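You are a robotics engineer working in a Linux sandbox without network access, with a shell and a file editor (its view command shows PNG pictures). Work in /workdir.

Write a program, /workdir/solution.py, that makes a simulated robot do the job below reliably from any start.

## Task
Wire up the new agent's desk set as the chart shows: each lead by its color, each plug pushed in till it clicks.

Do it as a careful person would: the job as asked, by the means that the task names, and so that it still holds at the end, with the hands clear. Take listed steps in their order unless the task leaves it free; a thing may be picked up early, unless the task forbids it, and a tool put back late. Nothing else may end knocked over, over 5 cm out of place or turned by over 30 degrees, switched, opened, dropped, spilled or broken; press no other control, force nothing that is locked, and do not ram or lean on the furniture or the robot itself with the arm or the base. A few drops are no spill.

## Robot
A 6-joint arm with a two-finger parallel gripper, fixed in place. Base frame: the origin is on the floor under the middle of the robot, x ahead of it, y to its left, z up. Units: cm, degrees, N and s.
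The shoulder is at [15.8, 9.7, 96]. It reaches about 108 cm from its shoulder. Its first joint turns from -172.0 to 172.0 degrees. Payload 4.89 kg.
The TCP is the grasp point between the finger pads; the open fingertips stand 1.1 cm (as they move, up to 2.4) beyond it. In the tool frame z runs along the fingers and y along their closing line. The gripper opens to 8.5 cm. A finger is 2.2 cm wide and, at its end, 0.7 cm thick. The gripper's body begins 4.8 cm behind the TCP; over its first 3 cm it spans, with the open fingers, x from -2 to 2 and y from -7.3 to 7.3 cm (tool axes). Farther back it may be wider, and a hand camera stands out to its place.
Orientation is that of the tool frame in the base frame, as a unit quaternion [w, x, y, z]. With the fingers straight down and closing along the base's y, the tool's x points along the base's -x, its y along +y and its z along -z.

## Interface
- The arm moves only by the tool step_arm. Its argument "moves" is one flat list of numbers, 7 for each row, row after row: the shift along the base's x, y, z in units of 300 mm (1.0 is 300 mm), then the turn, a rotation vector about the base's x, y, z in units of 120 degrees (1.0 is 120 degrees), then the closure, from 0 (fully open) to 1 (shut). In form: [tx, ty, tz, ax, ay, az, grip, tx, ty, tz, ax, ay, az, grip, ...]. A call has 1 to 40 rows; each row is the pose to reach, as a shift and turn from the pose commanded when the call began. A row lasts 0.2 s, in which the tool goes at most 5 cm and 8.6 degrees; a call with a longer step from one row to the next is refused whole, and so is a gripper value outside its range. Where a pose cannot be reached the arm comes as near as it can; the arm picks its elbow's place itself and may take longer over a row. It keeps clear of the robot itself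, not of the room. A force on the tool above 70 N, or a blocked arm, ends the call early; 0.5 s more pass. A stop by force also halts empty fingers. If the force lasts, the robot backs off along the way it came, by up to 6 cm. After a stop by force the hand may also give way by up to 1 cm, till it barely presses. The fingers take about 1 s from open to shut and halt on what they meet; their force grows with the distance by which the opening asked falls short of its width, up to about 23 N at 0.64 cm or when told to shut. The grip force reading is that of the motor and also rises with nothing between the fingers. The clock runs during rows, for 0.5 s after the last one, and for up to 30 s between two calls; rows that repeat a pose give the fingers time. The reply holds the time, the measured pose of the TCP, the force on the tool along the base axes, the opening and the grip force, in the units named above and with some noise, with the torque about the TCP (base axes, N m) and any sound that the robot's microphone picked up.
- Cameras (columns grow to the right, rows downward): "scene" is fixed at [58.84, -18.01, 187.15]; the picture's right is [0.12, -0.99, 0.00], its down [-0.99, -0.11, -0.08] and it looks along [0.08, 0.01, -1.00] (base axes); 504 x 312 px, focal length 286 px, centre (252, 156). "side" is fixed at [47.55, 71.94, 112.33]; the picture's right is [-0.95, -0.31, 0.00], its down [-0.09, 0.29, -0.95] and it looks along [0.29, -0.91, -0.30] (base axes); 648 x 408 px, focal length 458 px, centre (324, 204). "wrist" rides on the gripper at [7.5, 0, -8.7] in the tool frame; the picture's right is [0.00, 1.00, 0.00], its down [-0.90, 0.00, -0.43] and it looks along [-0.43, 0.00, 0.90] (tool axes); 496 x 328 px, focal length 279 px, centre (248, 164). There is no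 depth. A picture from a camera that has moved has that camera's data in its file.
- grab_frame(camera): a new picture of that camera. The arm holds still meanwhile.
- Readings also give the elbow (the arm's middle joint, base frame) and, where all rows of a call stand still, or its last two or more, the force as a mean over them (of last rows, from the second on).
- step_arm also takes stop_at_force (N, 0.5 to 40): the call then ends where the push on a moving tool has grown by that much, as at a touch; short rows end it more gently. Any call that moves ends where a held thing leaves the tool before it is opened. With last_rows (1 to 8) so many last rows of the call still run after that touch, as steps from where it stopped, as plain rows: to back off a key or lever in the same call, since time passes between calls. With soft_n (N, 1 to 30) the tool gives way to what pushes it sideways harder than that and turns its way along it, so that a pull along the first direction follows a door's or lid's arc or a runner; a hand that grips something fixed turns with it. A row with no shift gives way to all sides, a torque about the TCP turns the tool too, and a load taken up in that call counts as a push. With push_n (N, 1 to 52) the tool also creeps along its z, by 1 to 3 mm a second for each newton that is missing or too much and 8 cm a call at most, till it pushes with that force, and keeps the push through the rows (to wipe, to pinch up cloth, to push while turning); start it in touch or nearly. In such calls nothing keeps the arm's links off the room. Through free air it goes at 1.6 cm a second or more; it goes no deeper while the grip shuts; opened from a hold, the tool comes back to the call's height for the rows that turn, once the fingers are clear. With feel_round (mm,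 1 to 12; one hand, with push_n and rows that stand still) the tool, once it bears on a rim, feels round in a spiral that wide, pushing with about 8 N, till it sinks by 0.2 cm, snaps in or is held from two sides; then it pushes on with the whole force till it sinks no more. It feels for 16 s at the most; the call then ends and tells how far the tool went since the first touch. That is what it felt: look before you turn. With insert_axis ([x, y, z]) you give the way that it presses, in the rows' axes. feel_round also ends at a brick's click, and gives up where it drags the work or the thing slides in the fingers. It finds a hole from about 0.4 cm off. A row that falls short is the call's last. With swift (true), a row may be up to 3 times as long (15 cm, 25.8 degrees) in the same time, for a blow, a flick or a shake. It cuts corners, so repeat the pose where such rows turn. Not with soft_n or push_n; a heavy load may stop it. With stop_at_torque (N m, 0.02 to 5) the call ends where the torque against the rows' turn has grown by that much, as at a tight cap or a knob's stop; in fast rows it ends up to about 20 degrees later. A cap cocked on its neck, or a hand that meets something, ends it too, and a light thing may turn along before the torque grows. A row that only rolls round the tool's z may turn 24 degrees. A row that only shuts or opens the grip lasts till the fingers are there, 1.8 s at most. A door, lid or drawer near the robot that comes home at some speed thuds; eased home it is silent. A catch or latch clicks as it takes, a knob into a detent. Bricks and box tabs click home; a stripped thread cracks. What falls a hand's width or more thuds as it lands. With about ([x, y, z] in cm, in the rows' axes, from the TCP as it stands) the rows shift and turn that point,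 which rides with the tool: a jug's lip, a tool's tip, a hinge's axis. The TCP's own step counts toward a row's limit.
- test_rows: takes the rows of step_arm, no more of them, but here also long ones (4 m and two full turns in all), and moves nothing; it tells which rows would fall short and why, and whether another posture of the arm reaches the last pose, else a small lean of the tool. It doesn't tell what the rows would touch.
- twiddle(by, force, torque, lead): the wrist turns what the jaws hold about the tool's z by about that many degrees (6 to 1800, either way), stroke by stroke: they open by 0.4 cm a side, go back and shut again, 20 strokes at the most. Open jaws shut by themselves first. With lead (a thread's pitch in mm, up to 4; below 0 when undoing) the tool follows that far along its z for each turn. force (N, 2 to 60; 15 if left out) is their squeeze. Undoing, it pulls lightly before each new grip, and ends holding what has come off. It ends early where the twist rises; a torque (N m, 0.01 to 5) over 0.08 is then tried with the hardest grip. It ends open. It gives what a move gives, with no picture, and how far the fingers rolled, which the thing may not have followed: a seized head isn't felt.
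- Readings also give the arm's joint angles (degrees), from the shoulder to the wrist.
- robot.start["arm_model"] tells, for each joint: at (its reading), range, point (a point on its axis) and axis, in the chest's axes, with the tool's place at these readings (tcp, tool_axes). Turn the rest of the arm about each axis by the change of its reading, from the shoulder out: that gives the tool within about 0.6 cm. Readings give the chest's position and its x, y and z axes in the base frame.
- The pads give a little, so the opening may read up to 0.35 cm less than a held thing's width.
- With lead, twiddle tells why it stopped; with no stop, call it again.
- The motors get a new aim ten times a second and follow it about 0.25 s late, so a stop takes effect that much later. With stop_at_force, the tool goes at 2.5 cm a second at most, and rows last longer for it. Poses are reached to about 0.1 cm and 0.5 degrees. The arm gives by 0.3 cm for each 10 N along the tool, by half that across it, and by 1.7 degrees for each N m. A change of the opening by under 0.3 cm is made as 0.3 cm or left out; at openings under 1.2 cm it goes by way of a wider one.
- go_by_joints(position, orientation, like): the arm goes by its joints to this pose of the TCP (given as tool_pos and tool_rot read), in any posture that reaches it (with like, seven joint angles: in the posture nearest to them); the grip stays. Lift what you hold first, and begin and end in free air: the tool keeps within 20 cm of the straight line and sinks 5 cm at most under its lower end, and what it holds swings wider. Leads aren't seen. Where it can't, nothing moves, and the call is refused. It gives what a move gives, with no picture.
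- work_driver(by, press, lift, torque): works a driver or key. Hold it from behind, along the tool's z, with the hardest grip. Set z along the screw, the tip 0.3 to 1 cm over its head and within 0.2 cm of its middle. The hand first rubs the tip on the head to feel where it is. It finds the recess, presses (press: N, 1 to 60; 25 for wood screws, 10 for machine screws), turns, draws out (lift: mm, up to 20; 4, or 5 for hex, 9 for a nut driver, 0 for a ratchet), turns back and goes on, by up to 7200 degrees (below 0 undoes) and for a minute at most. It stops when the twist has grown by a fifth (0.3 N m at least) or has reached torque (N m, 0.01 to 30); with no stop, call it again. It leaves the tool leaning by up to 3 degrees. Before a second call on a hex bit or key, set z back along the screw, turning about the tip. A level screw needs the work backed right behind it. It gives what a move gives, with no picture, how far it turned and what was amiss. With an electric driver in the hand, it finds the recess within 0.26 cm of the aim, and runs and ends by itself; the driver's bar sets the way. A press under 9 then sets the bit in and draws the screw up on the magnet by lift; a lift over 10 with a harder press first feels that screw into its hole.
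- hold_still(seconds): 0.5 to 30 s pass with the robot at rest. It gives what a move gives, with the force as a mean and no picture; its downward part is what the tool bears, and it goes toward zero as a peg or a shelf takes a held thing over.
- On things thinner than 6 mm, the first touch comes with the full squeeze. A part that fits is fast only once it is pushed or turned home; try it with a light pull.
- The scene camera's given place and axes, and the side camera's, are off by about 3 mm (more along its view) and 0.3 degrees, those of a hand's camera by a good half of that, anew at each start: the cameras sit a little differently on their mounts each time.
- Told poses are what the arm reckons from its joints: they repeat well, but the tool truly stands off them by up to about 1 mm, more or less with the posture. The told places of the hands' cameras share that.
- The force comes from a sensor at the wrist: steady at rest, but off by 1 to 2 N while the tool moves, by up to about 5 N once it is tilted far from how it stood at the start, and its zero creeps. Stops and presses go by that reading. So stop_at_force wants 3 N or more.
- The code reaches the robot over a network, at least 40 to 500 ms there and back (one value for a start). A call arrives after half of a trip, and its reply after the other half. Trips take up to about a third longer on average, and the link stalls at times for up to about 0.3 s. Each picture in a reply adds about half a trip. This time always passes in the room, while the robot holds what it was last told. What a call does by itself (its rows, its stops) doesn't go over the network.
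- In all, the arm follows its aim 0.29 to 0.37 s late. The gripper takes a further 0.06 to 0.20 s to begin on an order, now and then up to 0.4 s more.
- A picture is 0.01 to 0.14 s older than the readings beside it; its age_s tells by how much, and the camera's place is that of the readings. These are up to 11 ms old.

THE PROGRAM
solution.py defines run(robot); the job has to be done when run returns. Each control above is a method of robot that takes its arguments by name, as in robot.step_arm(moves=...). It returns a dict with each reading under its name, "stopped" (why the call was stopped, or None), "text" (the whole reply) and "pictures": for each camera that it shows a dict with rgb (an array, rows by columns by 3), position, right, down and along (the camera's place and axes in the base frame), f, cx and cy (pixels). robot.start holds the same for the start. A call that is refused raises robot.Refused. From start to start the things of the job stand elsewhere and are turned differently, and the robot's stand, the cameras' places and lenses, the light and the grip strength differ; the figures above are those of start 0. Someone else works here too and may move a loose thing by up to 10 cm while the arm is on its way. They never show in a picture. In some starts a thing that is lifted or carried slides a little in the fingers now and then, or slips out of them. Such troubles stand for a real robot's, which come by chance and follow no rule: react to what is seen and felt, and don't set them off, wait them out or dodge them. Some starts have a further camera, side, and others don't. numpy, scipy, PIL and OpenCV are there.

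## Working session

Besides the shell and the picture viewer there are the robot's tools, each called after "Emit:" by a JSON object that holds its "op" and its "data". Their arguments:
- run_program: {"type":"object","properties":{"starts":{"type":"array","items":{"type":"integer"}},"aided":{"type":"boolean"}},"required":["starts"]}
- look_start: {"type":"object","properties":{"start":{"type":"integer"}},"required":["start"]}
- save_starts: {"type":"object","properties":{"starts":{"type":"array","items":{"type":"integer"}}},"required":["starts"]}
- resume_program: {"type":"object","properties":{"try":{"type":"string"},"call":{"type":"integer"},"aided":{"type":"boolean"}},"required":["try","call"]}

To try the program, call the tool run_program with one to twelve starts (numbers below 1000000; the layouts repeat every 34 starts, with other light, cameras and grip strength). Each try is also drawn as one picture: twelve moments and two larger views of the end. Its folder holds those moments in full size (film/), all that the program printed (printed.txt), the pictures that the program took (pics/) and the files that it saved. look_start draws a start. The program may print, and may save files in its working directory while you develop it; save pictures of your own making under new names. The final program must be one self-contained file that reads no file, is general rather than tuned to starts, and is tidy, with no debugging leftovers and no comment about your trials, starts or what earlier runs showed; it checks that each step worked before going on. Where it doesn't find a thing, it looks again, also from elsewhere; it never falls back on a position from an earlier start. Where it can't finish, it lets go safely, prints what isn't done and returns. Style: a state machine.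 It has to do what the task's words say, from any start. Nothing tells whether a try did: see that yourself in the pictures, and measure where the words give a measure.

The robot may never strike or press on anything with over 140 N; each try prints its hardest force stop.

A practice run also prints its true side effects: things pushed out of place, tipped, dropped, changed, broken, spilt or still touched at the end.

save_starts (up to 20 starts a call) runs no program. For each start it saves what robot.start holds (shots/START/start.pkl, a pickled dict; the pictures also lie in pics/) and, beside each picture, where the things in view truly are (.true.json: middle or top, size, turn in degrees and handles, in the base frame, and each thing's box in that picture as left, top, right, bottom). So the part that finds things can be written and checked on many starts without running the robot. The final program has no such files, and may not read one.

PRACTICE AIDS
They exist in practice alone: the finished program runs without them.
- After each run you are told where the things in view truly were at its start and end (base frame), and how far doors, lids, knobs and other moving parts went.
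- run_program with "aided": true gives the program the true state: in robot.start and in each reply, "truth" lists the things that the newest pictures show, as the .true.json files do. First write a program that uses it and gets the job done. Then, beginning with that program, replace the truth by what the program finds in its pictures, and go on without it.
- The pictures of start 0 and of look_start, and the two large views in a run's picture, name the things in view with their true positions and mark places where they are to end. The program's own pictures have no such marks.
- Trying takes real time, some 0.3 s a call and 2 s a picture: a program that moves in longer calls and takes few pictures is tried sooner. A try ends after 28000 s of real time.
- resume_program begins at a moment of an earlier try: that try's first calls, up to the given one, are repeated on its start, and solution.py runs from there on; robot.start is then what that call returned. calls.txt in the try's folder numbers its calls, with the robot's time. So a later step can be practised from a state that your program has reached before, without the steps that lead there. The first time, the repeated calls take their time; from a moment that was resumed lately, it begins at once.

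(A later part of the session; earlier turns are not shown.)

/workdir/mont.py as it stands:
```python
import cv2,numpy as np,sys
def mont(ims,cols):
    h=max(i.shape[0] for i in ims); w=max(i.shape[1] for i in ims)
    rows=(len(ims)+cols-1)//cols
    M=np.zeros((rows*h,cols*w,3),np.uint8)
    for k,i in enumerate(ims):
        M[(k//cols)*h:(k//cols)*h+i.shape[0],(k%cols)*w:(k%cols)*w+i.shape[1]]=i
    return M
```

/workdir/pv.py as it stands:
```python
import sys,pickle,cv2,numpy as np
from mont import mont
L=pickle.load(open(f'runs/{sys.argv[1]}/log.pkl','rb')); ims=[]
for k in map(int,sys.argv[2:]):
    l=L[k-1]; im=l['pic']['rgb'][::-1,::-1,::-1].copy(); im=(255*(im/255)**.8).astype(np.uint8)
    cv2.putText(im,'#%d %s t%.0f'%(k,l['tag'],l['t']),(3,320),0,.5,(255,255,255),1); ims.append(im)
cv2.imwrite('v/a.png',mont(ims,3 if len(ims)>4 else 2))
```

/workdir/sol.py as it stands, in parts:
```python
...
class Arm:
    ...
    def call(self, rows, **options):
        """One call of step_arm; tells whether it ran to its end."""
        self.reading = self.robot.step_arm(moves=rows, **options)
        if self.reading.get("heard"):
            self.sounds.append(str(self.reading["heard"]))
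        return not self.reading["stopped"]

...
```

View /workdir/v/a.png

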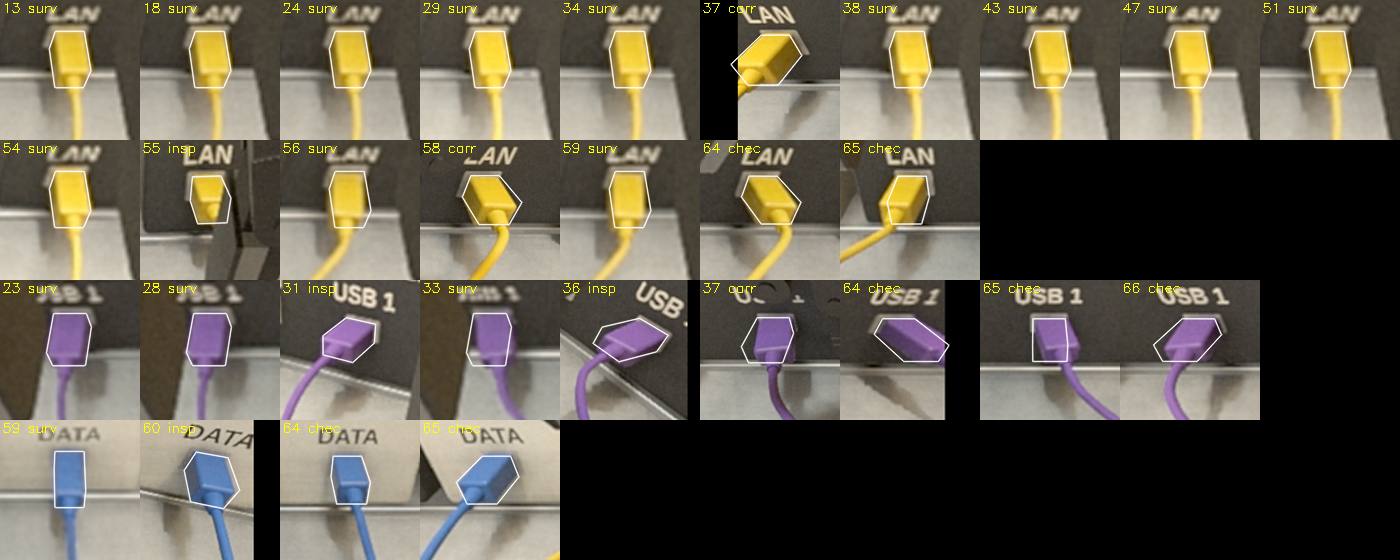

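```bash
cd /workdir && cat > lg.sh <<'E'
#!/bin/bash
# compact log: lg.sh RUN [from] [to]; V=1 shows calls
P=' choose \| release \| press_home \| find_hole \| grasp \| 8.0  $'
[ -z "$V" ] && P="$P"'\|call.* None  $\|call.* 13.0  $\|call.*snap$'
[ -z "$S" ] && P="$P"'\| survey '
grep -v '^ *$' runs/$1/printed.txt | awk -v a=${2:-0} -v b=${3:-99999} '{ if ($1 ~ /^[0-9]+$/) t=$1; if (t>=a && t<=b) print }' | grep -v "$P" | sed 's/\[[0-9.]*s\] //; s/grip (/(/; s/cord=False//; s/headset amp //; s/computer //; s/^ *//; s/: the force on the tool changed.*aske//; s/stopped in /stop /; s/\([0-9]\.[0-9][0-9]\)[0-9]*/\1/g; s/seat (.*)//; s/ F (.*)$//' | cut -c1-${W:-130}
E
./lg.sh 008_start8 0 1070 | awk '/call/{c++; if(c>5) next} !/call/{c=0} 1'
```

```text
2 #1 locate_set 
7 #2 read_chart 
19 #7 sight_ports (71.62 -35.55 74.12) -0.03 mount (-0.03 -0.04 0.52)
32 #11 inspect gre(-7.8 37.7 -6 f0.93) -> phone AMP (-8.67 37.80 2.76 -5.88 18.00)  open 2.3 cost 0.0
fingers 0.0 at z 0.14 -> z 0.17 w 1.12
axial y=21.0 0.05 fit 0.96
50 #12 carry  w 1.08
77 #16 inspect gre(-7.0 42.9 49 f0.93) -> PHONE (-7.53 42.22 2.76 49.42 18.00)  open 2.3 cost 0.0
fingers 0.0 at z 0.05 -> z 0.05 w 1.08
axial y=28.7 0.00 fit 0.94
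95 #17 carry  w 1.08
120 #21 inspect red(-10.3 22.2 -32 f0.91) -> recorder AUDIO (-11.58 23.02 2.76 -31.86 18.00)  open 1.8 cost 0.7
fingers 0.0 at z 0.13 -> z 0.15 w 1.08
axial y=41.9 0.05 fit 0.92
139 #22 carry  w 1.08
164 #26 inspect red(-12.9 17.1 -62 f0.91) -> REC (-13.26 17.87 3.14 -61.94 18.00)  open 2.3 cost 1.6
fingers 0.0 at z 0.52 -> z 0.52 w 1.08
axial y=34.2 0.00 fit 0.93
183 #27 carry  w 1.08
205 #30 inspect pur(-3.0 -29.7 -4 f0.91) -> light USB (-3.88 -29.61 2.76 -4.47 18.00)  open 2.9 cost 0.0
fingers 0.0 at z 0.11 -> z 0.11 w 1.68
axial y=-28.3 0.00 fit 0.83
218 #31 carry  w 1.68
238 #34 inspect pur(-3.5 -35.7 -4 f0.93) -> USB 1 (-4.33 -35.63 2.76 -4.49 18.00)  open 2.9 cost 0.0
fingers 0.0 at z 0.14 -> z 0.15 w 1.68
axial y=-14.5 -0.05 fit 0.93
259 #35 carry  w 1.68
279 #38 inspect ora(-9.8 -16.2 -25 f0.90) -> reader USB (-10.61 -15.80 2.76 -25.14 18.00)  open 2.9 cost 0.0
fingers 0.0 at z 0.10 -> z 0.18 w 1.72
call (-4.17 -36.62 5.58) F (-0.60 -0.20 0.00) w 1.72 7.0  pop
axial y=-36.6 -0.10 fit 0.93
300 #39 carry  w 1.72
call (-2.82 -36.71 5.64) F (-11.70 3.91 0.90) w 1.72 13.0 stop row 12: the force on the tool changed by as much as was ask 
call (-2.81 -36.71 5.65) F (-1.40 0.60 0.50) w 1.72 7.29 stop row 4 
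call (-2.78 -36.73 5.68) F (-5.00 4.00 1.20) w 1.72 22.59 stop row 8 
call (-2.74 -36.76 5.67) F (-1.70 1.80 1.80) w 1.72 23.99 stop row 9 
call (-2.62 -36.76 5.74) F (-29.94 11.53 4.16) w 1.72 32.29  
354 #39 lay_down 
358 #41 inspect ora(-6.8 -40.5 -33 f0.93) -> reader USB (-7.46 -40.03 3.14 -33.14 18.00)  open 2.9 cost 2.4
fingers 0.0 at z 0.50 -> z 0.52 w 1.72
axial y=-36.6 0.00 fit 0.94
372 #42 carry  w 1.72
call (-2.58 -36.74 6.08) F (-1.60 0.60 0.80) w 1.72 11.12 stop row 7 
call (-2.50 -36.78 6.12) F (-20.62 8.22 3.38) w 1.72 22.29  
call (-2.46 -36.79 6.15) F (-28.55 9.79 5.04) w 1.72 8.27 stop row 5 
call (-2.46 -36.79 6.14) F (-1.60 2.00 0.40) w 1.72 5.34 stop row 3 
call (-3.85 -36.78 6.10) F (0.30 0.30 0.90) w 1.72 16.0  
423 #42 lay_down 
428 #44 inspect ora(-6.5 -42.9 -36 f0.93) -> reader USB (-7.19 -42.39 3.14 -35.92 18.00)  open 2.9 cost 2.1
fingers 0.0 at z 0.43 -> z 0.42 w 1.80
fingers 2.9 at z 0.42 -> z 0.42 w 2.92
449 #47 inspect ora(-9.0 -17.0 55 f0.79) -> USB 2 (-9.34 -17.53 2.76 54.68 18.00)  open 2.9 cost 0.1
fingers 0.0 at z 0.15 -> z 0.06 w 1.68
axial y=-20.5 -0.15 fit 0.92
463 #48 carry  w 1.72
482 #51 inspect yel(-6.1 7.9 -7 f0.94) -> LAN (-6.97 7.95 2.76 -6.57 18.00)  open 2.7 cost 0.0
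fingers 0.0 at z 0.14 -> z 0.14 w 1.48
axial y=-8.5 -0.05 fit 0.93
500 #52 carry  w 1.48
522 #55 inspect yel(-4.6 12.4 39 f0.93) -> phone PC (-5.21 11.86 2.76 38.65 18.00)  open 2.7 cost 0.0
fingers 0.0 at z 0.15 -> z 0.17 w 1.48
axial y=9.0 -0.05 fit 0.94
536 #56 carry  w 1.48
558 #59 inspect blu(-6.3 0.5 -33 f0.93) -> phone NET (-7.04 0.97 2.76 -33.19 18.00)  open 2.7 cost 0.0
fingers 0.0 at z 0.09 -> z 0.09 w 1.48
axial y=15.0 0.00 fit 0.96
576 #60 carry  w 1.48
596 #63 inspect blu(-9.5 -4.6 -34 f0.84) -> outlet DATA (-14.14 -1.43 2.60 -34.39 6.00) cord=True open 1.6 cost 4.7
fingers 0.0 at z 0.07 -> z 0.15 w 0.32
607 #63 draw_out 
619 #63 lay_down 
621 #64 inspect blu(-7.3 0.6 -4 f0.91) -> outlet DATA (-8.19 0.62 2.76 -4.44 18.00)  open 2.7 cost 0.0
fingers 0.0 at z 0.13 -> z 0.13 w 1.48
axial y=0.0 0.10 fit 0.96
634 #65 carry  w 1.48
651 #67 inspect ora(-6.5 -42.9 -37 f0.93) -> reader USB (-7.17 -42.44 3.14 -36.54 18.00)  open 2.9 cost 6.1
fingers 0.0 at z 0.49 -> z 0.54 w 1.72
axial y=-36.7 -0.15 fit 0.93
666 #68 carry  w 1.72
call (-2.49 -36.76 6.09) F (-16.74 4.43 1.90) w 1.72 13.74  
call (-2.50 -36.76 6.08) F (-1.80 0.50 2.00) w 1.72 6.75 stop row 3 
call (-2.47 -36.79 6.09) F (-22.87 6.39 4.64) w 1.72 26.69  
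call (-2.38 -36.85 6.15) F (-29.56 7.12 4.80) w 1.72 10.62  
call (-3.44 -36.73 6.05) F (1.00 0.10 0.90) w 1.72 16.0  
773 #68 lay_down 
780 #70 inspect ora(-6.9 -42.2 -46 f0.93) -> reader USB (-10.03 -38.75 2.60 -51.12 6.00) cord=True open 1.6 cost 7.1
call (-10.02 -38.82 2.79) F (0.50 -0.10 1.50) w 1.6 4.0 stop row 8 
fingers 2.4 at z 0.27 -> z 0.20 w 2.36
796 #72 inspect ora(-6.8 -42.0 -46 f0.93) -> reader USB (-7.88 -40.84 3.14 -46.04 18.00)  open 2.9 cost 2.4
fingers 0.0 at z 0.47 -> z 0.48 w 1.76
axial y=-36.7 0.20 fit 0.85
810 #73 carry  w 1.76
call (-3.36 -36.80 6.05) F (-1.40 -0.00 0.90) w 1.72 12.48 stop row 6 
call (-3.27 -36.86 6.10) F (-20.66 4.98 3.60) w 1.72 21.80  
call (-3.25 -36.88 6.13) F (-28.76 8.98 5.71) w 1.72 7.53 stop row 5 
call (-3.28 -36.86 6.14) F (-8.68 4.09 3.99) w 1.72 5.0 stop row 5 
call (-4.54 -36.85 6.09) F (0.60 0.30 0.90) w 1.72 16.0  
920 #73 lay_down 
926 #75 inspect ora(-7.9 -42.8 -53 f0.93) -> reader USB (-8.65 -41.85 3.14 -52.87 18.00)  open 2.9 cost 2.2
fingers 0.0 at z 0.53 -> z 0.55 w 1.76
axial y=-36.6 0.00 fit 0.90
942 #76 carry  w 1.76
call (-3.01 -36.79 6.15) F (-1.10 0.50 0.40) w 1.72 11.47 stop row 6 
call (-2.95 -36.84 6.17) F (-21.57 6.27 4.10) w 1.72 22.20 stop row 9 
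call (-2.96 -36.83 6.18) F (-1.30 0.70 0.90) w 1.72 6.72 stop row 4 
call (-2.87 -36.82 6.22) F (-17.10 1.09 4.20) w 1.72 32.00  
call (-3.87 -36.67 6.16) F (1.30 0.30 0.40) w 1.72 16.0  
1051 #76 lay_down 
1055 #78 inspect ora(-8.4 -38.1 -33 f0.93) -> reader USB (-9.12 -37.59 2.76 -32.89 18.00)  open 2.9 cost 0.0
fingers 0.0 at z 0.11 -> z 0.11 w 1.72
axial y=-36.6 -0.05 fit 0.92
1068 #79 carry  w 1.68
```

```bash
cd /workdir && python pv.py 008_start8 29 37 38 39 41 42 46 68 84; V=1 ./lg.sh 008_start8 1068 1075; V=1 ./lg.sh 008_start8 372 380 | head -12
```

```text
1068 #79 carry  w 1.68
call (-2.74 -36.72 5.60) F (-8.96 2.44 1.58) w 1.68 13.0  
call (-2.26 -36.70 5.57) F (-15.98 6.05 0.51) w 1.68 9.63 stop row 7 snap
call (-3.00 -36.71 5.61) F (-0.70 0.40 0.80) w 1.68 None  pop
372 #42 carry  w 1.72
call (-2.78 -36.76 6.04) F (-7.77 1.03 1.77) w 1.72 13.0  
call (-2.58 -36.74 6.08) F (-1.60 0.60 0.80) w 1.72 11.12 stop row 7 
call (-2.50 -36.78 6.12) F (-20.62 8.22 3.38) w 1.72 22.29  
call (-2.46 -36.79 6.15) F (-28.55 9.79 5.04) w 1.72 8.27 stop row 5 
call (-2.46 -36.79 6.14) F (-1.60 2.00 0.40) w 1.72 5.34 stop row 3 
call (-2.47 -36.79 6.14) F (-1.70 2.40 0.60) w 1.72 None  
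call (-3.85 -36.78 6.10) F (0.30 0.30 0.90) w 1.72 16.0  
```

View /workdir/v/a.png

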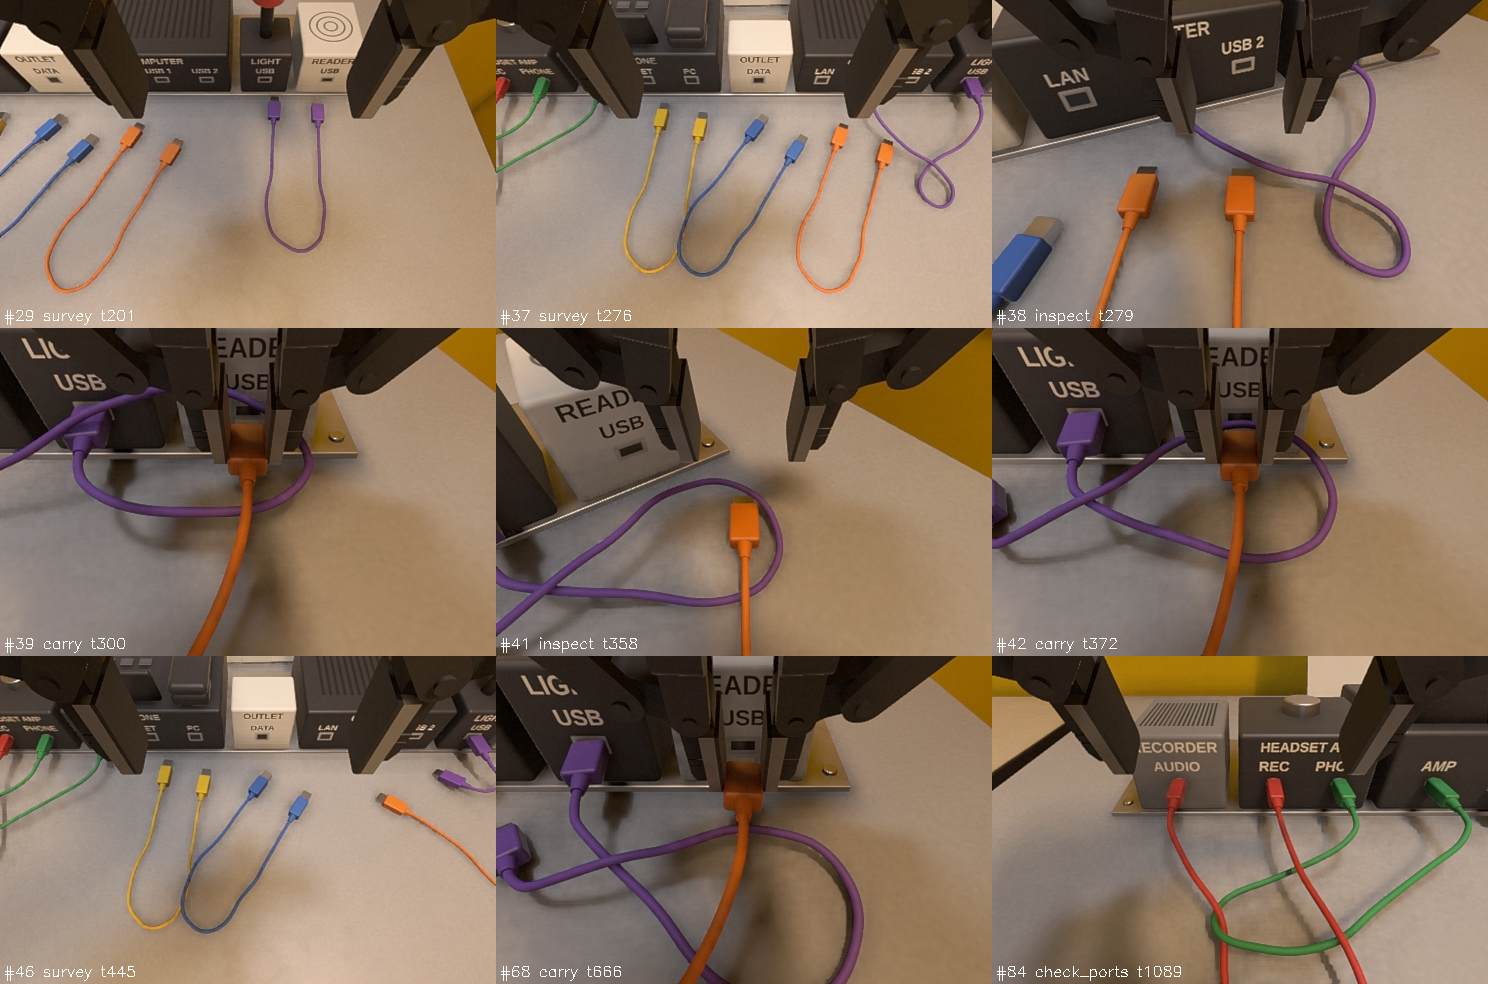

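```bash
cd /workdir && ./lg.sh 008_start1 20 890 | grep -v 'axial\| carry ' | sed 's/ 18.00)/)/; s/inspect //; s/open [0-9.]* //' | awk '/call/{c++; if(c>3) next} !/call/{c=0} 1' | cut -c1-105
```

```text
36 #13 red(-3.6 22.0 2 f0.91) -> recorder AUDIO (-4.48 21.94 2.76 1.89)  cost 0.0
fingers 0.0 at z 0.03 -> z 0.03 w 1.08
84 #18 gre(-3.2 26.0 14 f0.91) -> phone AMP (-4.02 25.77 2.76 14.27)  cost 0.0
fingers 0.0 at z 0.06 -> z 0.06 w 1.12
124 #23 gre(-5.2 31.6 19 f0.91) -> PHONE (-6.00 31.28 2.76 18.85)  cost 0.0
fingers 0.0 at z 0.12 -> z 0.12 w 1.08
161 #28 ora(-12.4 -16.7 -29 f0.90) -> reader USB (-13.19 -16.33 2.76 -29.01)  cost 0.0
fingers 0.0 at z 0.17 -> z 0.17 w 1.72
206 #33 ora(-8.5 -13.0 62 f0.85) -> USB 2 (-8.88 -13.71 2.76 61.84)  cost 0.0
fingers 0.0 at z 0.07 -> z 0.08 w 1.68
246 #38 pur(-20.9 -27.8 34 f0.92) -> USB 1 (-21.60 -28.28 3.14 33.84)  cost 1.7
fingers 0.0 at z 0.48 -> z 0.49 w 1.68
292 #43 pur(-17.5 -32.8 33 f0.91) -> light USB (-18.23 -33.23 3.14 33.39)  cost 1.7
fingers 0.0 at z 0.55 -> z 0.78 w 0.00
fingers 2.9 at z 0.78 -> z 0.80 w 2.88
316 #47 red(-4.4 17.8 -56 f0.77) -> REC (-6.94 21.69 2.60 -56.28 6.00) cord=True cost 4.5
call (-6.88 21.65 2.86) F (0.80 -0.80 2.50) w 1.64 4.0 stop row 8 
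fingers 2.4 at z 0.33 -> z 0.29 w 2.44
338 #51 pur(-16.6 -33.3 -32 f0.92) -> light USB (-20.37 -29.52 2.60 -76.89 6.00) cord=True cost 4.7
fingers 0.0 at z 0.11 -> z 0.05 w 0.36
350 #51 draw_out 
362 #51 lay_down 
365 #52 pur(-13.0 -29.4 -15 f0.91) -> light USB (-13.79 -29.22 2.76 -14.55)  cost 0.0
fingers 0.0 at z 0.14 -> z 0.14 w 1.68
401 #56 red(-4.3 17.8 -57 f0.74) -> REC (-8.07 23.25 2.72 -51.99) cord=True cost 5.2
fingers 0.0 at z 0.05 -> z 0.05 w 0.28
412 #56 draw_out 
428 #56 lay_down 
433 #58 red(-11.2 16.9 -37 f0.90) -> REC (-14.58 19.25 2.60 -31.77 6.00) cord=True cost 4.4
fingers 0.0 at z 0.07 -> z 0.07 w 0.24
444 #58 draw_out 
456 #58 lay_down 
458 #59 red(-14.0 17.9 0 f0.90) -> REC (-14.62 19.21 2.59 -31.84 5.65) cord=True cost 4.4
467 #62 red(-17.1 16.3 -53 f0.90) -> REC (-17.60 16.97 2.76 -52.51)  cost 0.0
fingers 0.0 at z 0.11 -> z 0.10 w 1.08
call (-2.70 34.18 5.54) F (-2.40 -0.20 -1.00) w 1.08 16.31 stop row 8 
call (-2.63 34.16 5.54) F (-1.50 -0.40 -0.30) w 1.08 22.40 stop row 8 
call (-2.59 34.17 5.57) F (-5.50 -0.30 1.70) w 1.08 28.29 stop row 9 
523 #67 yel(-10.0 6.2 -148 f0.79) -> LAN (-10.70 5.81 2.76 31.55)  cost 0.0
539 #71 yel(-10.0 6.3 -147 f0.79) -> LAN (-10.72 5.79 2.76 31.52)  cost 0.0
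544 #73 yel(-10.0 6.3 33 f0.76) -> LAN (-10.72 5.81 2.76 32.98)  cost 0.0
fingers 0.0 at z 0.11 -> z 0.13 w 1.52
595 #78 yel(-12.8 11.1 -122 f0.81) -> phone PC (-12.39 11.80 2.76 -122.02)  cost 0.0
fingers 0.0 at z 0.14 -> z 0.14 w 1.48
625 #79 lay_down 
627 #80 yel(-6.0 9.1 0 f0.81) -> phone PC (-12.43 11.79 2.78 -122.15 17.51)  cost 0.0
632 #82 blu(-18.2 0.1 14 f0.90) -> phone NET (-19.05 -0.11 2.76 14.43)  cost 0.0
fingers 0.0 at z 0.06 -> z 0.07 w 1.48
669 #85 blu(-13.4 -0.9 35 f0.76) -> outlet DATA (-13.91 -1.32 3.14 35.34)  cost 1.9
fingers 0.0 at z 0.53 -> z 0.73 w 1.48
695 #86 lay_down 
696 #87 blu(-5.4 0.1 0 f0.91) -> outlet DATA (-6.22 0.10 2.76 0.50)  cost 0.0
fingers 0.0 at z 0.13 -> z 0.04 w 1.48
726 #90 yel(-4.1 8.9 114 f0.87) -> phone PC (-7.25 3.88 2.60 4.23 6.00) cord=True cost 5.8
fingers 0.0 at z 0.06 -> z 0.06 w 0.28
738 #90 draw_out 
call (-12.17 14.40 2.97) F (-0.10 -0.70 2.40) w 0.28 4.0 stop row 8 
753 #90 lay_down 
766 #93 yel(-9.6 10.3 39 f0.74) -> phone PC (-10.27 9.75 2.76 38.88)  cost 0.0
fingers 0.0 at z 0.11 -> z 0.12 w 1.28
fingers 2.7 at z 0.12 -> z 0.12 w 2.68
786 #95 yel(-9.3 10.7 45 f0.80) -> phone PC (-12.26 7.72 2.60 45.13 6.00) cord=True cost 4.6
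fingers 0.0 at z 0.08 -> z 0.09 w 1.32
fingers 2.1 at z 0.09 -> z 0.09 w 2.16
818 #99 yel(-15.7 6.5 -140 f0.48) -> phone PC (-15.10 7.03 3.14 -139.87)  cost 2.7
fingers 0.0 at z 0.49 -> z 0.49 w 1.32
fingers 2.7 at z 0.49 -> z 0.49 w 2.68
843 #101 yel(-15.7 6.7 47 f0.69) -> phone PC (-16.29 6.08 3.14 46.99)  cost 2.3
fingers 0.0 at z 0.49 -> z 0.49 w 1.32
fingers 2.7 at z 0.49 -> z 0.50 w 2.68
875 #105 yel(-16.2 7.1 65 f0.70) -> phone PC (-16.54 6.36 3.14 64.77)  cost 6.5
fingers 0.0 at z 0.54 -> z 0.54 w 1.32
fingers 2.7 at z 0.54 -> z 0.55 w 2.68
```

```bash
cd /workdir && python pv.py 008_start1 43 47 58 67 73 77 78 79 90; V=1 ./lg.sh 008_start1 470 500 | tail -9; ./lg.sh 008_start1 595 697 | grep -A1 axial
```

```text
axial y=34.2 0.20 fit 0.92
487 #63 carry  w 1.08
call (-2.98 34.15 5.52) F (-3.48 -1.15 -0.43) w 1.08 13.0  
call (-2.70 34.18 5.54) F (-2.40 -0.20 -1.00) w 1.08 16.31 stop row 8 
call (-2.63 34.16 5.54) F (-1.50 -0.40 -0.30) w 1.08 22.40 stop row 8 
call (-2.59 34.17 5.57) F (-5.50 -0.30 1.70) w 1.08 28.29 stop row 9 
call (-2.51 34.19 5.59) F (-32.72 -2.51 6.95) w 1.08 29.30  
call (-2.54 34.18 5.55) F (-8.80 -0.60 -0.40) w 1.08 None  
call (-2.85 34.17 5.58) F (-3.80 -0.60 1.40) w 1.08 16.0 stop row 5 
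axial y=9.1 1.15 fit 0.77
614 #79 carry  w 1.52
--
axial y=15.0 0.05 fit 0.95
652 #83 carry  w 1.48
--
axial y=0.0 0.70 fit 0.94
684 #86 carry  w 1.48
```

View /workdir/v/a.png

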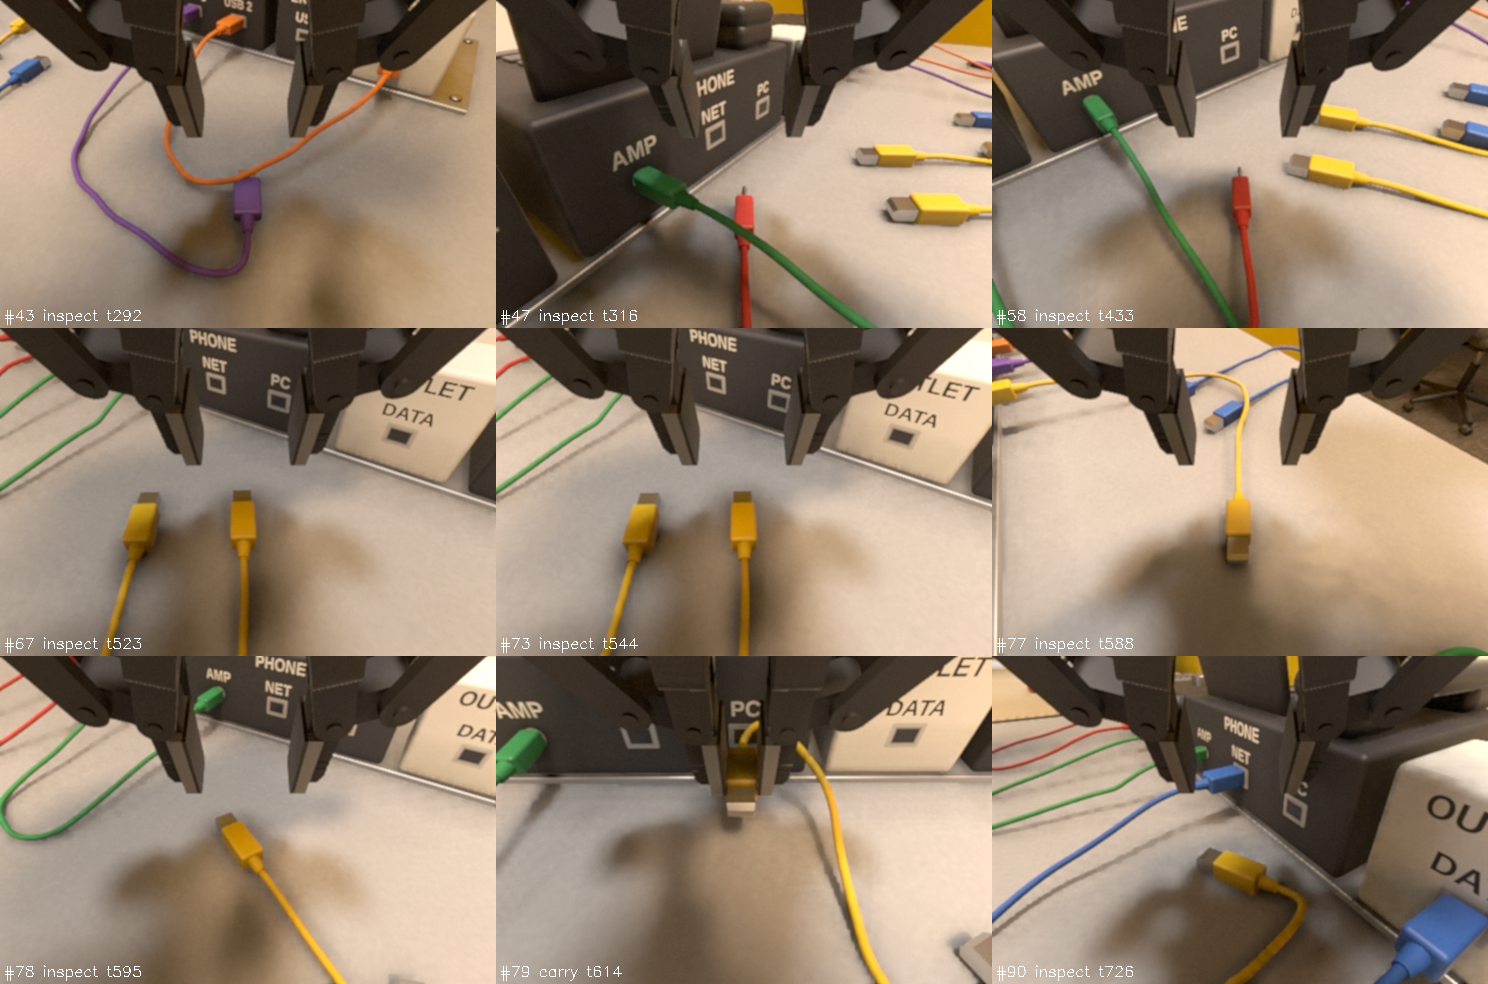

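```bash
cd /workdir && ls && wc -l src/*.py && cat mk.sh dbg.py lg.sh && cat src/a_model.py
```

```text
base.py
colstat.py
dbg.py
geo.py
lg.sh
mk.sh
mont.py
ov.py
pics
pp.py
pv.py
runs
shots
sol.py
solution.py
src
start0
t1.py
t2.py
t3.py
t4.py
t5.py
t6.py
up.py
v
  279 src/a_model.py
  328 src/b_see.py
  147 src/c_plan.py
   67 src/d_arm.py
  353 src/e_job.py
 1174 total
#!/bin/bash
cd /workdir; cat src/[a-z]_*.py > sol.py
if [ "$1" = dev ]; then cat sol.py dbg.py > solution.py; fi
if [ "$1" = final ]; then cp sol.py solution.py; fi


# ================= development hooks
import pickle as _pk, time as _tm, traceback as _tb
_LOG=[]; _N=[0]
def _f(p): return '('+' '.join('%.2f'%v for v in p)+')'
def _p(p): return '%s(%.1f %.1f %.0f f%.2f)'%(p.colour[:3],p.x,p.y,p.yaw,p.fit)
_call=Arm.call
def _c(self,rows,**o):
    r=_call(self,rows,**o)
    if self.reading['stopped'] or self.reading.get('heard') or _N[0] in('find_hole','press_home'):
        print('      call',_f(self.pose[:3]),'F',_f(self.force),'w',self.width,o.get('stop_at_force'),(self.reading['stopped'] or '')[:70],self.reading.get('heard') or '')
    return r
Arm.call=_c
_so=Arm.set_opening
def _s(self,o):
    z=self.pose.z-fingertip_drop(self.pose.pitch); _so(self,o)
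    if o==0 or _N[0]=='grasp': print('      fingers %.1f at z %.2f -> z %.2f w %.2f F %s'%(o,z,self.pose.z-fingertip_drop(self.pose.pitch),self.width,_f(self.force)))
Arm.set_opening=_s
_pic=Arm.picture
def _pi(self):
    p=_pic(self); _LOG.append(dict(tag=_N[0],pic=p,mount=self.mount,frame=(self.frame.origin,self.frame.yaw),width=self.width,pose=tuple(self.pose),t=self.reading['time_s'],plugged=[q.name for q in _J[0].plugged],plug=_J[0].plug and tuple(_J[0].plug[2:])+(_J[0].plug.colour,))); return p
Arm.picture=_pi
_ao=axial_offset
def axial_offset(view,share,kind,middle,yaw=0.):
    r=_ao(view,share,kind,middle,yaw); print('      axial y=%.1f %.2f fit %.2f'%(middle[1],*r)); return r
_J=[None]
def _run(self):
    _J[0]=self; state=self.locate_set; seq=[]
    try:
        while state:
            n=state.__name__; _N[0]=n; t=_tm.process_time(); state=state(); a=self.arm
            x=''
            if n=='sight_ports': x=_f(a.frame.origin)+' %.2f mount '%a.frame.yaw+_f(a.mount)
            if n=='survey': x=' '.join(_p(p) for p,_ in self.loose)
            if n in('choose','inspect') and self.plug: x='%s -> %s grip %s cord=%s open %.1f cost %.1f'%(_p(self.plug),self.port.name,_f(self.grip.pose[:5]),self.grip.on_cord,self.grip.opening,self.grip.cost)
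            if n=='grasp': x='tipz %.2f w %.2f %s'%(self.grip.pose.z-fingertip_drop(self.grip.pose.pitch),a.width,'FAILED' if state.__name__=='survey' else '')
            if n=='carry': x='seat '+_f(self.seat[:5])+' w %.2f'%a.width
            print('%.0f #%d %s [%.1fs] %s'%(a.reading['time_s'],len(_LOG),n,_tm.process_time()-t,x),flush=True); seq.append(n)
    except Exception: print(_tb.format_exc())
    finally:
        _pk.dump(_LOG,open('log.pkl','wb'))
        print(' '*1900+'\nSUMMARY t=%.0f plugged %d'%(self.arm.reading['time_s'],len(self.plugged)),{k:seq.count(k) for k in('inspect','grasp','draw_out','carry','find_hole','press_home','lay_down','recover')},'unseen',[p.name for p in getattr(self,'unseen',[])])
Wiring.run=_run
#!/bin/bash
# compact log: lg.sh RUN [from] [to]; V=1 shows calls
P=' choose \| release \| press_home \| find_hole \| grasp \| 8.0  $'
[ -z "$V" ] && P="$P"'\|call.* None  $\|call.* 13.0  $\|call.*snap$'
[ -z "$S" ] && P="$P"'\| survey '
grep -v '^ *$' runs/$1/printed.txt | awk -v a=${2:-0} -v b=${3:-99999} '{ if ($1 ~ /^[0-9]+$/) t=$1; if (t>=a && t<=b) print }' | grep -v "$P" | sed 's/\[[0-9.]*s\] //; s/grip (/(/; s/cord=False//; s/headset amp //; s/computer //; s/^ *//; s/: the force on the tool changed.*aske//; s/stopped in /stop /; s/\([0-9]\.[0-9][0-9]\)[0-9]*/\1/g; s/seat (.*)//; s/ F (.*)$//' | cut -c1-${W:-130}
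"""Wire up the desk set as its chart shows, with the wrist camera, the force sensor and the microphone.

Units are cm, degrees and N. The "desk frame" has its origin on the table under the outlet's port,
x into the devices, y to the left along the row of ports and z up.
"""
from collections import namedtuple

import cv2
import numpy as np
from scipy import ndimage, optimize
from scipy.spatial.transform import Rotation

# ---------------------------------------------------------------- the shapes of the things

Kind = namedtuple("Kind", "width height tip hole")
AUDIO = Kind(1.1, 1.1, 1.5, (0.5, 0.5))
NETWORK = Kind(1.5, 1.3, 1.4, (1.3, 0.95))
USB = Kind(1.7, 1.0, 1.0, (1.3, 0.55))
BODY, RELIEF, CORD, CORD_LENGTH = 2.6, 1.0, 0.4, 33.0

Port = namedtuple("Port", "name y kind")
PORTS = [Port("recorder AUDIO", 42.0, AUDIO), Port("headset amp REC", 34.2, AUDIO),
         Port("headset amp PHONE", 28.8, AUDIO), Port("phone AMP", 21.0, AUDIO),
         Port("phone NET", 15.0, NETWORK), Port("phone PC", 9.0, NETWORK),
         Port("outlet DATA", 0.0, NETWORK), Port("computer LAN", -8.5, NETWORK),
         Port("computer USB 1", -14.5, USB), Port("computer USB 2", -20.5, USB),
         Port("light USB", -28.3, USB), Port("reader USB", -36.7, USB)]
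PORT_HEIGHT, BEZEL, SEATED_GAP = 3.3, 0.32, 0.2

Device = namedtuple("Device", "y width shade title_width")
DEVICES = [Device(42.0, 7.8, 0.38, 6.6), Device(31.5, 11.0, 0.17, 7.7), Device(15.0, 19.6, 0.17, 4.3),
           Device(0.0, 8.0, 0.85, 4.9), Device(-14.5, 18.4, 0.17, 7.0), Device(-28.3, 6.6, 0.17, 3.7),
           Device(-36.7, 7.8, 0.8, 5.2)]
DEVICE_FOOT, DEVICE_TOP = 0.7, 7.6
TABLE_FRONT, TABLE_RIGHT, TABLE_LEFT = -32.0, -55.0, 59.0

HUES = {"red": 4.0, "orange": 27.0, "yellow": 52.0, "green": 132.0, "blue": 213.0, "purple": 275.0}

CAMERA_AT = np.array([7.5, 0.0, -8.83])
CAMERA_AXES = np.array([[0.0, 1.0, 0.0], [-0.9027, 0.0, -0.4302], [-0.4302, 0.0, 0.9027]])
FULL_OPENING = 8.5
PAD_EDGES = [((1.30, -2.2), (1.22, 0.2)), ((0.6, 0.99), (-0.6, 1.05)), ((-1.18, 0.5), (-1.18, -0.9))]


def turn(yaw):
    return Rotation.from_euler("z", yaw, degrees=True).as_matrix()


def heading(yaw):
    return turn(yaw)[:, 0]


def wrap(angle):
    return (angle + 180.0) % 360.0 - 180.0


class Pose(namedtuple("Pose", "x y z yaw pitch roll", defaults=[0.0, 0.0, 0.0])):
    """A pose of the hand: fingers down and leaning forward by pitch, the camera behind them."""
    DOWN = np.diag([-1.0, 1.0, -1.0])

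    @classmethod
    def of(cls, position, axes):
        yaw, roll, lean = Rotation.from_matrix(axes @ cls.DOWN).as_euler("ZXY", degrees=True)
        return cls(*position, yaw, -lean, roll)

    @property
    def position(self):
        return np.array(self[:3], float)

    @property
    def axes(self):
        return Rotation.from_euler("ZXY", [self.yaw, self.roll, -self.pitch], degrees=True).as_matrix() @ self.DOWN

    def moved(self, ahead=0.0, left=0.0, up=0.0):
        return Pose(*(self.position + turn(self.yaw) @ (ahead, left, up)), *self[3:])


class Frame:
    """An upright frame within the robot's base frame."""

    def __init__(self, origin=(0.0, 0.0, 0.0), yaw=0.0):
        self.origin, self.yaw, self.axes = np.array(origin, float), yaw, turn(yaw)

    def to_base(self, points):
        return np.asarray(points, float) @ self.axes.T + self.origin

    def from_base(self, points):
        return (np.asarray(points, float) - self.origin) @ self.axes


class View:
    """A wrist picture whose camera is placed in a given frame."""

    def __init__(self, picture, mount=(0.0, 0.0, 0.0), frame=None):
        frame = frame or Frame()
        axes = np.array([picture["right"], picture["down"], picture["along"]], float)
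        self.position = frame.from_base(np.array(picture["position"], float) + np.asarray(mount) @ axes)
        self.axes = axes @ frame.axes
        self.rgb = np.asarray(picture["rgb"], np.uint8)
        self.grey = self.rgb.astype(np.float32).mean(axis=2)
        self.focal = float(picture["f"])
        self.centre = np.array([picture["cx"], picture["cy"]], float) - 0.5
        self.mount = np.asarray(mount, float)

    def pixel(self, in_camera):
        return self.centre + self.focal * in_camera[..., :2] / np.maximum(in_camera[..., 2:], 0.5)

    def project(self, points):
        return self.pixel((np.asarray(points, float) - self.position) @ self.axes.T)

    def project_tool(self, points):
        return self.pixel((np.asarray(points, float) - CAMERA_AT) @ CAMERA_AXES.T - self.mount)

    def rays(self, pixels):
        flat = (np.asarray(pixels, float) - self.centre) / self.focal
        return flat @ self.axes[:2] + self.axes[2]

    def sample(self, image, points, outside=0.0):
        """The image's values at a grid of points."""
        at = self.project(points).astype(np.float32)
        return cv2.remap(image, at[..., 0], at[..., 1], cv2.INTER_LINEAR,
                         borderMode=cv2.BORDER_CONSTANT, borderValue=(outside,) * 4)


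def values_at(image, pixels):
    return ndimage.map_coordinates(image, [pixels[..., 1], pixels[..., 0]], order=1, mode="nearest")


def peak(scores):
    """The highest score, with its row and column to a fraction of a cell."""
    row, column = np.unravel_index(np.argmax(scores), scores.shape)

    def fraction(line, i):
        if not 0 < i < len(line) - 1:
            return float(i)
        bend = line[i - 1] - 2.0 * line[i] + line[i + 1]
        return i + (0.5 * (line[i - 1] - line[i + 1]) / bend if bend < 0 else 0.0)

    return float(scores[row, column]), fraction(scores[:, column], row), fraction(scores[row], column)


# ---------------------------------------------------------------- the camera's mount and the desk set

def measure_mount(views):
    """How far the camera sits off its told place (camera axes), from the outlines of the open pads."""
    image = np.mean([np.log(view.rgb[..., 0] + 20.0) for view in views], axis=0)
    image = cv2.GaussianBlur(image, (0, 0), 0.8)
    view, points, outward = views[0], [], []
    for side in (-1.0, 1.0):
        y = side * FULL_OPENING / 2
        middle = view.project_tool([0.0, y, -0.5])
        for (x0, z0), (x1, z1) in PAD_EDGES:
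            edge = np.linspace([x0, y, z0], [x1, y, z1], 14)
            first, last = view.project_tool(edge[[0, -1]])
            normal = np.array([last[1] - first[1], first[0] - last[0]]) / np.linalg.norm(last - first)
            points.append((edge - CAMERA_AT) @ CAMERA_AXES.T)
            outward.append(np.tile(normal * np.sign(normal @ (first - middle)), (len(edge), 1)))
    points, outward = np.concatenate(points), np.concatenate(outward)

    def contrast(offsets):
        at = view.pixel(points - np.asarray(offsets)[..., None, :])
        step = values_at(image, at + outward) - values_at(image, at - outward)
        return np.tanh(1.5 * step).mean(axis=-1)

    span = np.arange(-0.6, 0.61, 0.05)
    grid = np.stack(np.meshgrid(span, span, span), axis=-1).reshape(-1, 3)
    start = grid[np.argmax(contrast(grid))]
    simplex = start + 0.03 * np.vstack([np.zeros(3), np.eye(3)])
    return optimize.minimize(lambda offset: -contrast(offset), start, method="Nelder-Mead",
                             options={"initial_simplex": simplex, "xatol": 2e-3}).x


def front_shades(y, z):
    """The expected brightness of the devices' fronts at the given places."""
    shades = np.full(np.broadcast(y, z).shape, 0.5, np.float32)
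    for device in DEVICES:
        across = abs(y - device.y)
        shades[(across < device.width / 2 + 0.7) & (z > DEVICE_FOOT)] = device.shade
        shades[(across < device.title_width / 2) & (abs(z - 6.55) < 0.42)] = 0.5 * device.shade + 0.27
    for port in PORTS:
        across, up = abs(y - port.y), abs(z - PORT_HEIGHT)
        label = (across < 1.3) & (abs(z - 4.9) < 0.42)
        shades[label] = 0.5 * shades[label] + 0.27
        if port.kind is AUDIO:
            beyond = np.hypot(across, up) - port.kind.hole[0] / 2
        else:
            beyond = np.maximum(across - port.kind.hole[0] / 2, up - port.kind.hole[1] / 2)
        shades[beyond < BEZEL] = 0.62
        shades[beyond < 0] = 0.12
    return shades


def front_pattern(ys, zs, blur):
    """front_shades on a grid, without jagged edges and blurred by so many cells."""
    cell = abs(ys[1] - ys[0])
    shifts = cell * np.array([-0.375, -0.125, 0.125, 0.375])
    shades = np.mean([front_shades(ys[None] + dy, zs[:, None] + dz) for dy in shifts for dz in shifts], axis=0)
    return cv2.GaussianBlur(shades, (0, 0), blur)


def upright_grid(ys, zs, x=0.0):
    y, z = np.meshgrid(ys, zs)
    return np.stack([np.full_like(y, x), y, z], axis=-1)


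def find_desk_set(view):
    """Where the row of devices stands in a wide view: how well it fits, and its frame."""
    grey = np.log(cv2.GaussianBlur(view.grey, (0, 0), 0.7) + 15.0)
    left, top = 45.5, 7.4

    def detail(image, cell):
        known, size = np.isfinite(image), (int(3.0 / cell) | 1,) * 2
        image = np.where(known, image - image[known].mean(), 0.0) if known.any() else np.zeros_like(image)
        around = cv2.blur(image, size) / np.maximum(cv2.blur(known.astype(np.float32), size), 0.01)
        return (image - 0.85 * around) * known

    def search(cell, yaws, distances, ys, zs):
        pattern = front_pattern(np.arange(left, -40.5, -cell), np.arange(top, -1.0, -cell), 0.25 / cell)
        pattern = detail(np.log(pattern + 0.06), cell)
        best = (-1.0, None, None)
        for yaw in yaws:
            plane = Frame(view.position, yaw).to_base(upright_grid(ys, zs))
            for distance in distances:
                seen = detail(view.sample(grey, plane + distance * heading(yaw), np.nan), cell)
                seen[::2, ::2] += 0.01
                scores = cv2.matchTemplate(seen, pattern, cv2.TM_CCOEFF_NORMED)
                score, row, column = peak(scores)
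                if score > best[0]:
                    place = np.array([distance, ys[0] - cell * column - left, zs[0] - cell * row - top])
                    best = (score, place, yaw)
        return best

    ahead = np.degrees(np.arctan2(view.axes[2, 1], view.axes[2, 0]))
    _, place, yaw = search(0.4, ahead + np.arange(-30.0, 31.0, 2.0), np.arange(26.0, 72.0, 1.0),
                           np.arange(80.0, -80.0, -0.4), np.arange(-20.0, -60.0, -0.4))
    for yaw_step, step in ((1.0, 0.5), (0.3, 0.15)):
        score, place, yaw = search(0.2, yaw + yaw_step * np.arange(-3, 4), place[0] + step * np.arange(-5, 6),
                                   np.arange(place[1] + 50.0, place[1] - 45.0, -0.2),
                                   np.arange(place[2] + 11.0, place[2] - 5.0, -0.2))
    return score, Frame(Frame(view.position, yaw).to_base(place), yaw)


def spot_port(view, port, reach):
    """The pixel of a port's middle in a view placed in the desk frame, or None where it isn't clear."""
    cell, half = 0.05, (1.5, 1.1)
    ys = port.y + np.arange(half[0] + reach, -half[0] - reach - 1e-6, -cell)
    zs = PORT_HEIGHT + np.arange(half[1] + reach, -half[1] - reach - 1e-6, -cell)
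    seen = view.sample(view.grey, upright_grid(ys, zs), np.nan)
    if np.isnan(seen).any():
        return None
    margin = int(round(reach / cell))
    pattern = front_pattern(ys[margin:-margin], zs[margin:-margin], 1.6)
    score, row, column = peak(cv2.matchTemplate(seen, pattern, cv2.TM_CCOEFF_NORMED))
    if score < 0.8:
        return None
    return view.project([0.0, port.y - cell * (column - margin), PORT_HEIGHT - cell * (row - margin)])


def refine_desk_set(pictures, mount, desk):
    """Fit the desk frame to the ports in near views: the frame, the ports that agree and their error."""
    for reach in (1.2, 0.4):
        sightings = []
        for picture in pictures:
            in_desk, in_base = View(picture, mount, desk), View(picture, mount)
            spots = [(port, spot_port(in_desk, port, reach)) for port in PORTS]
            sightings += [(in_base, port, pixel) for port, pixel in spots if pixel is not None]
        if len(sightings) < 8:
            return desk, set(), np.inf

        def misses(x):
            frame = Frame(x[:3], x[3])
            return np.concatenate([view.project(frame.to_base([0.0, port.y, PORT_HEIGHT])) - pixel
                                   for view, port, pixel in sightings])

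        fit = optimize.least_squares(misses, np.append(desk.origin, desk.yaw), loss="soft_l1", f_scale=0.7)
        desk = Frame(fit.x[:3], fit.x[3])
    errors = np.linalg.norm(fit.fun.reshape(-1, 2), axis=1)
    agree = {port for (_, port, _), error in zip(sightings, errors) if error < 2.5}
    return desk, agree, float(np.median(errors))
```

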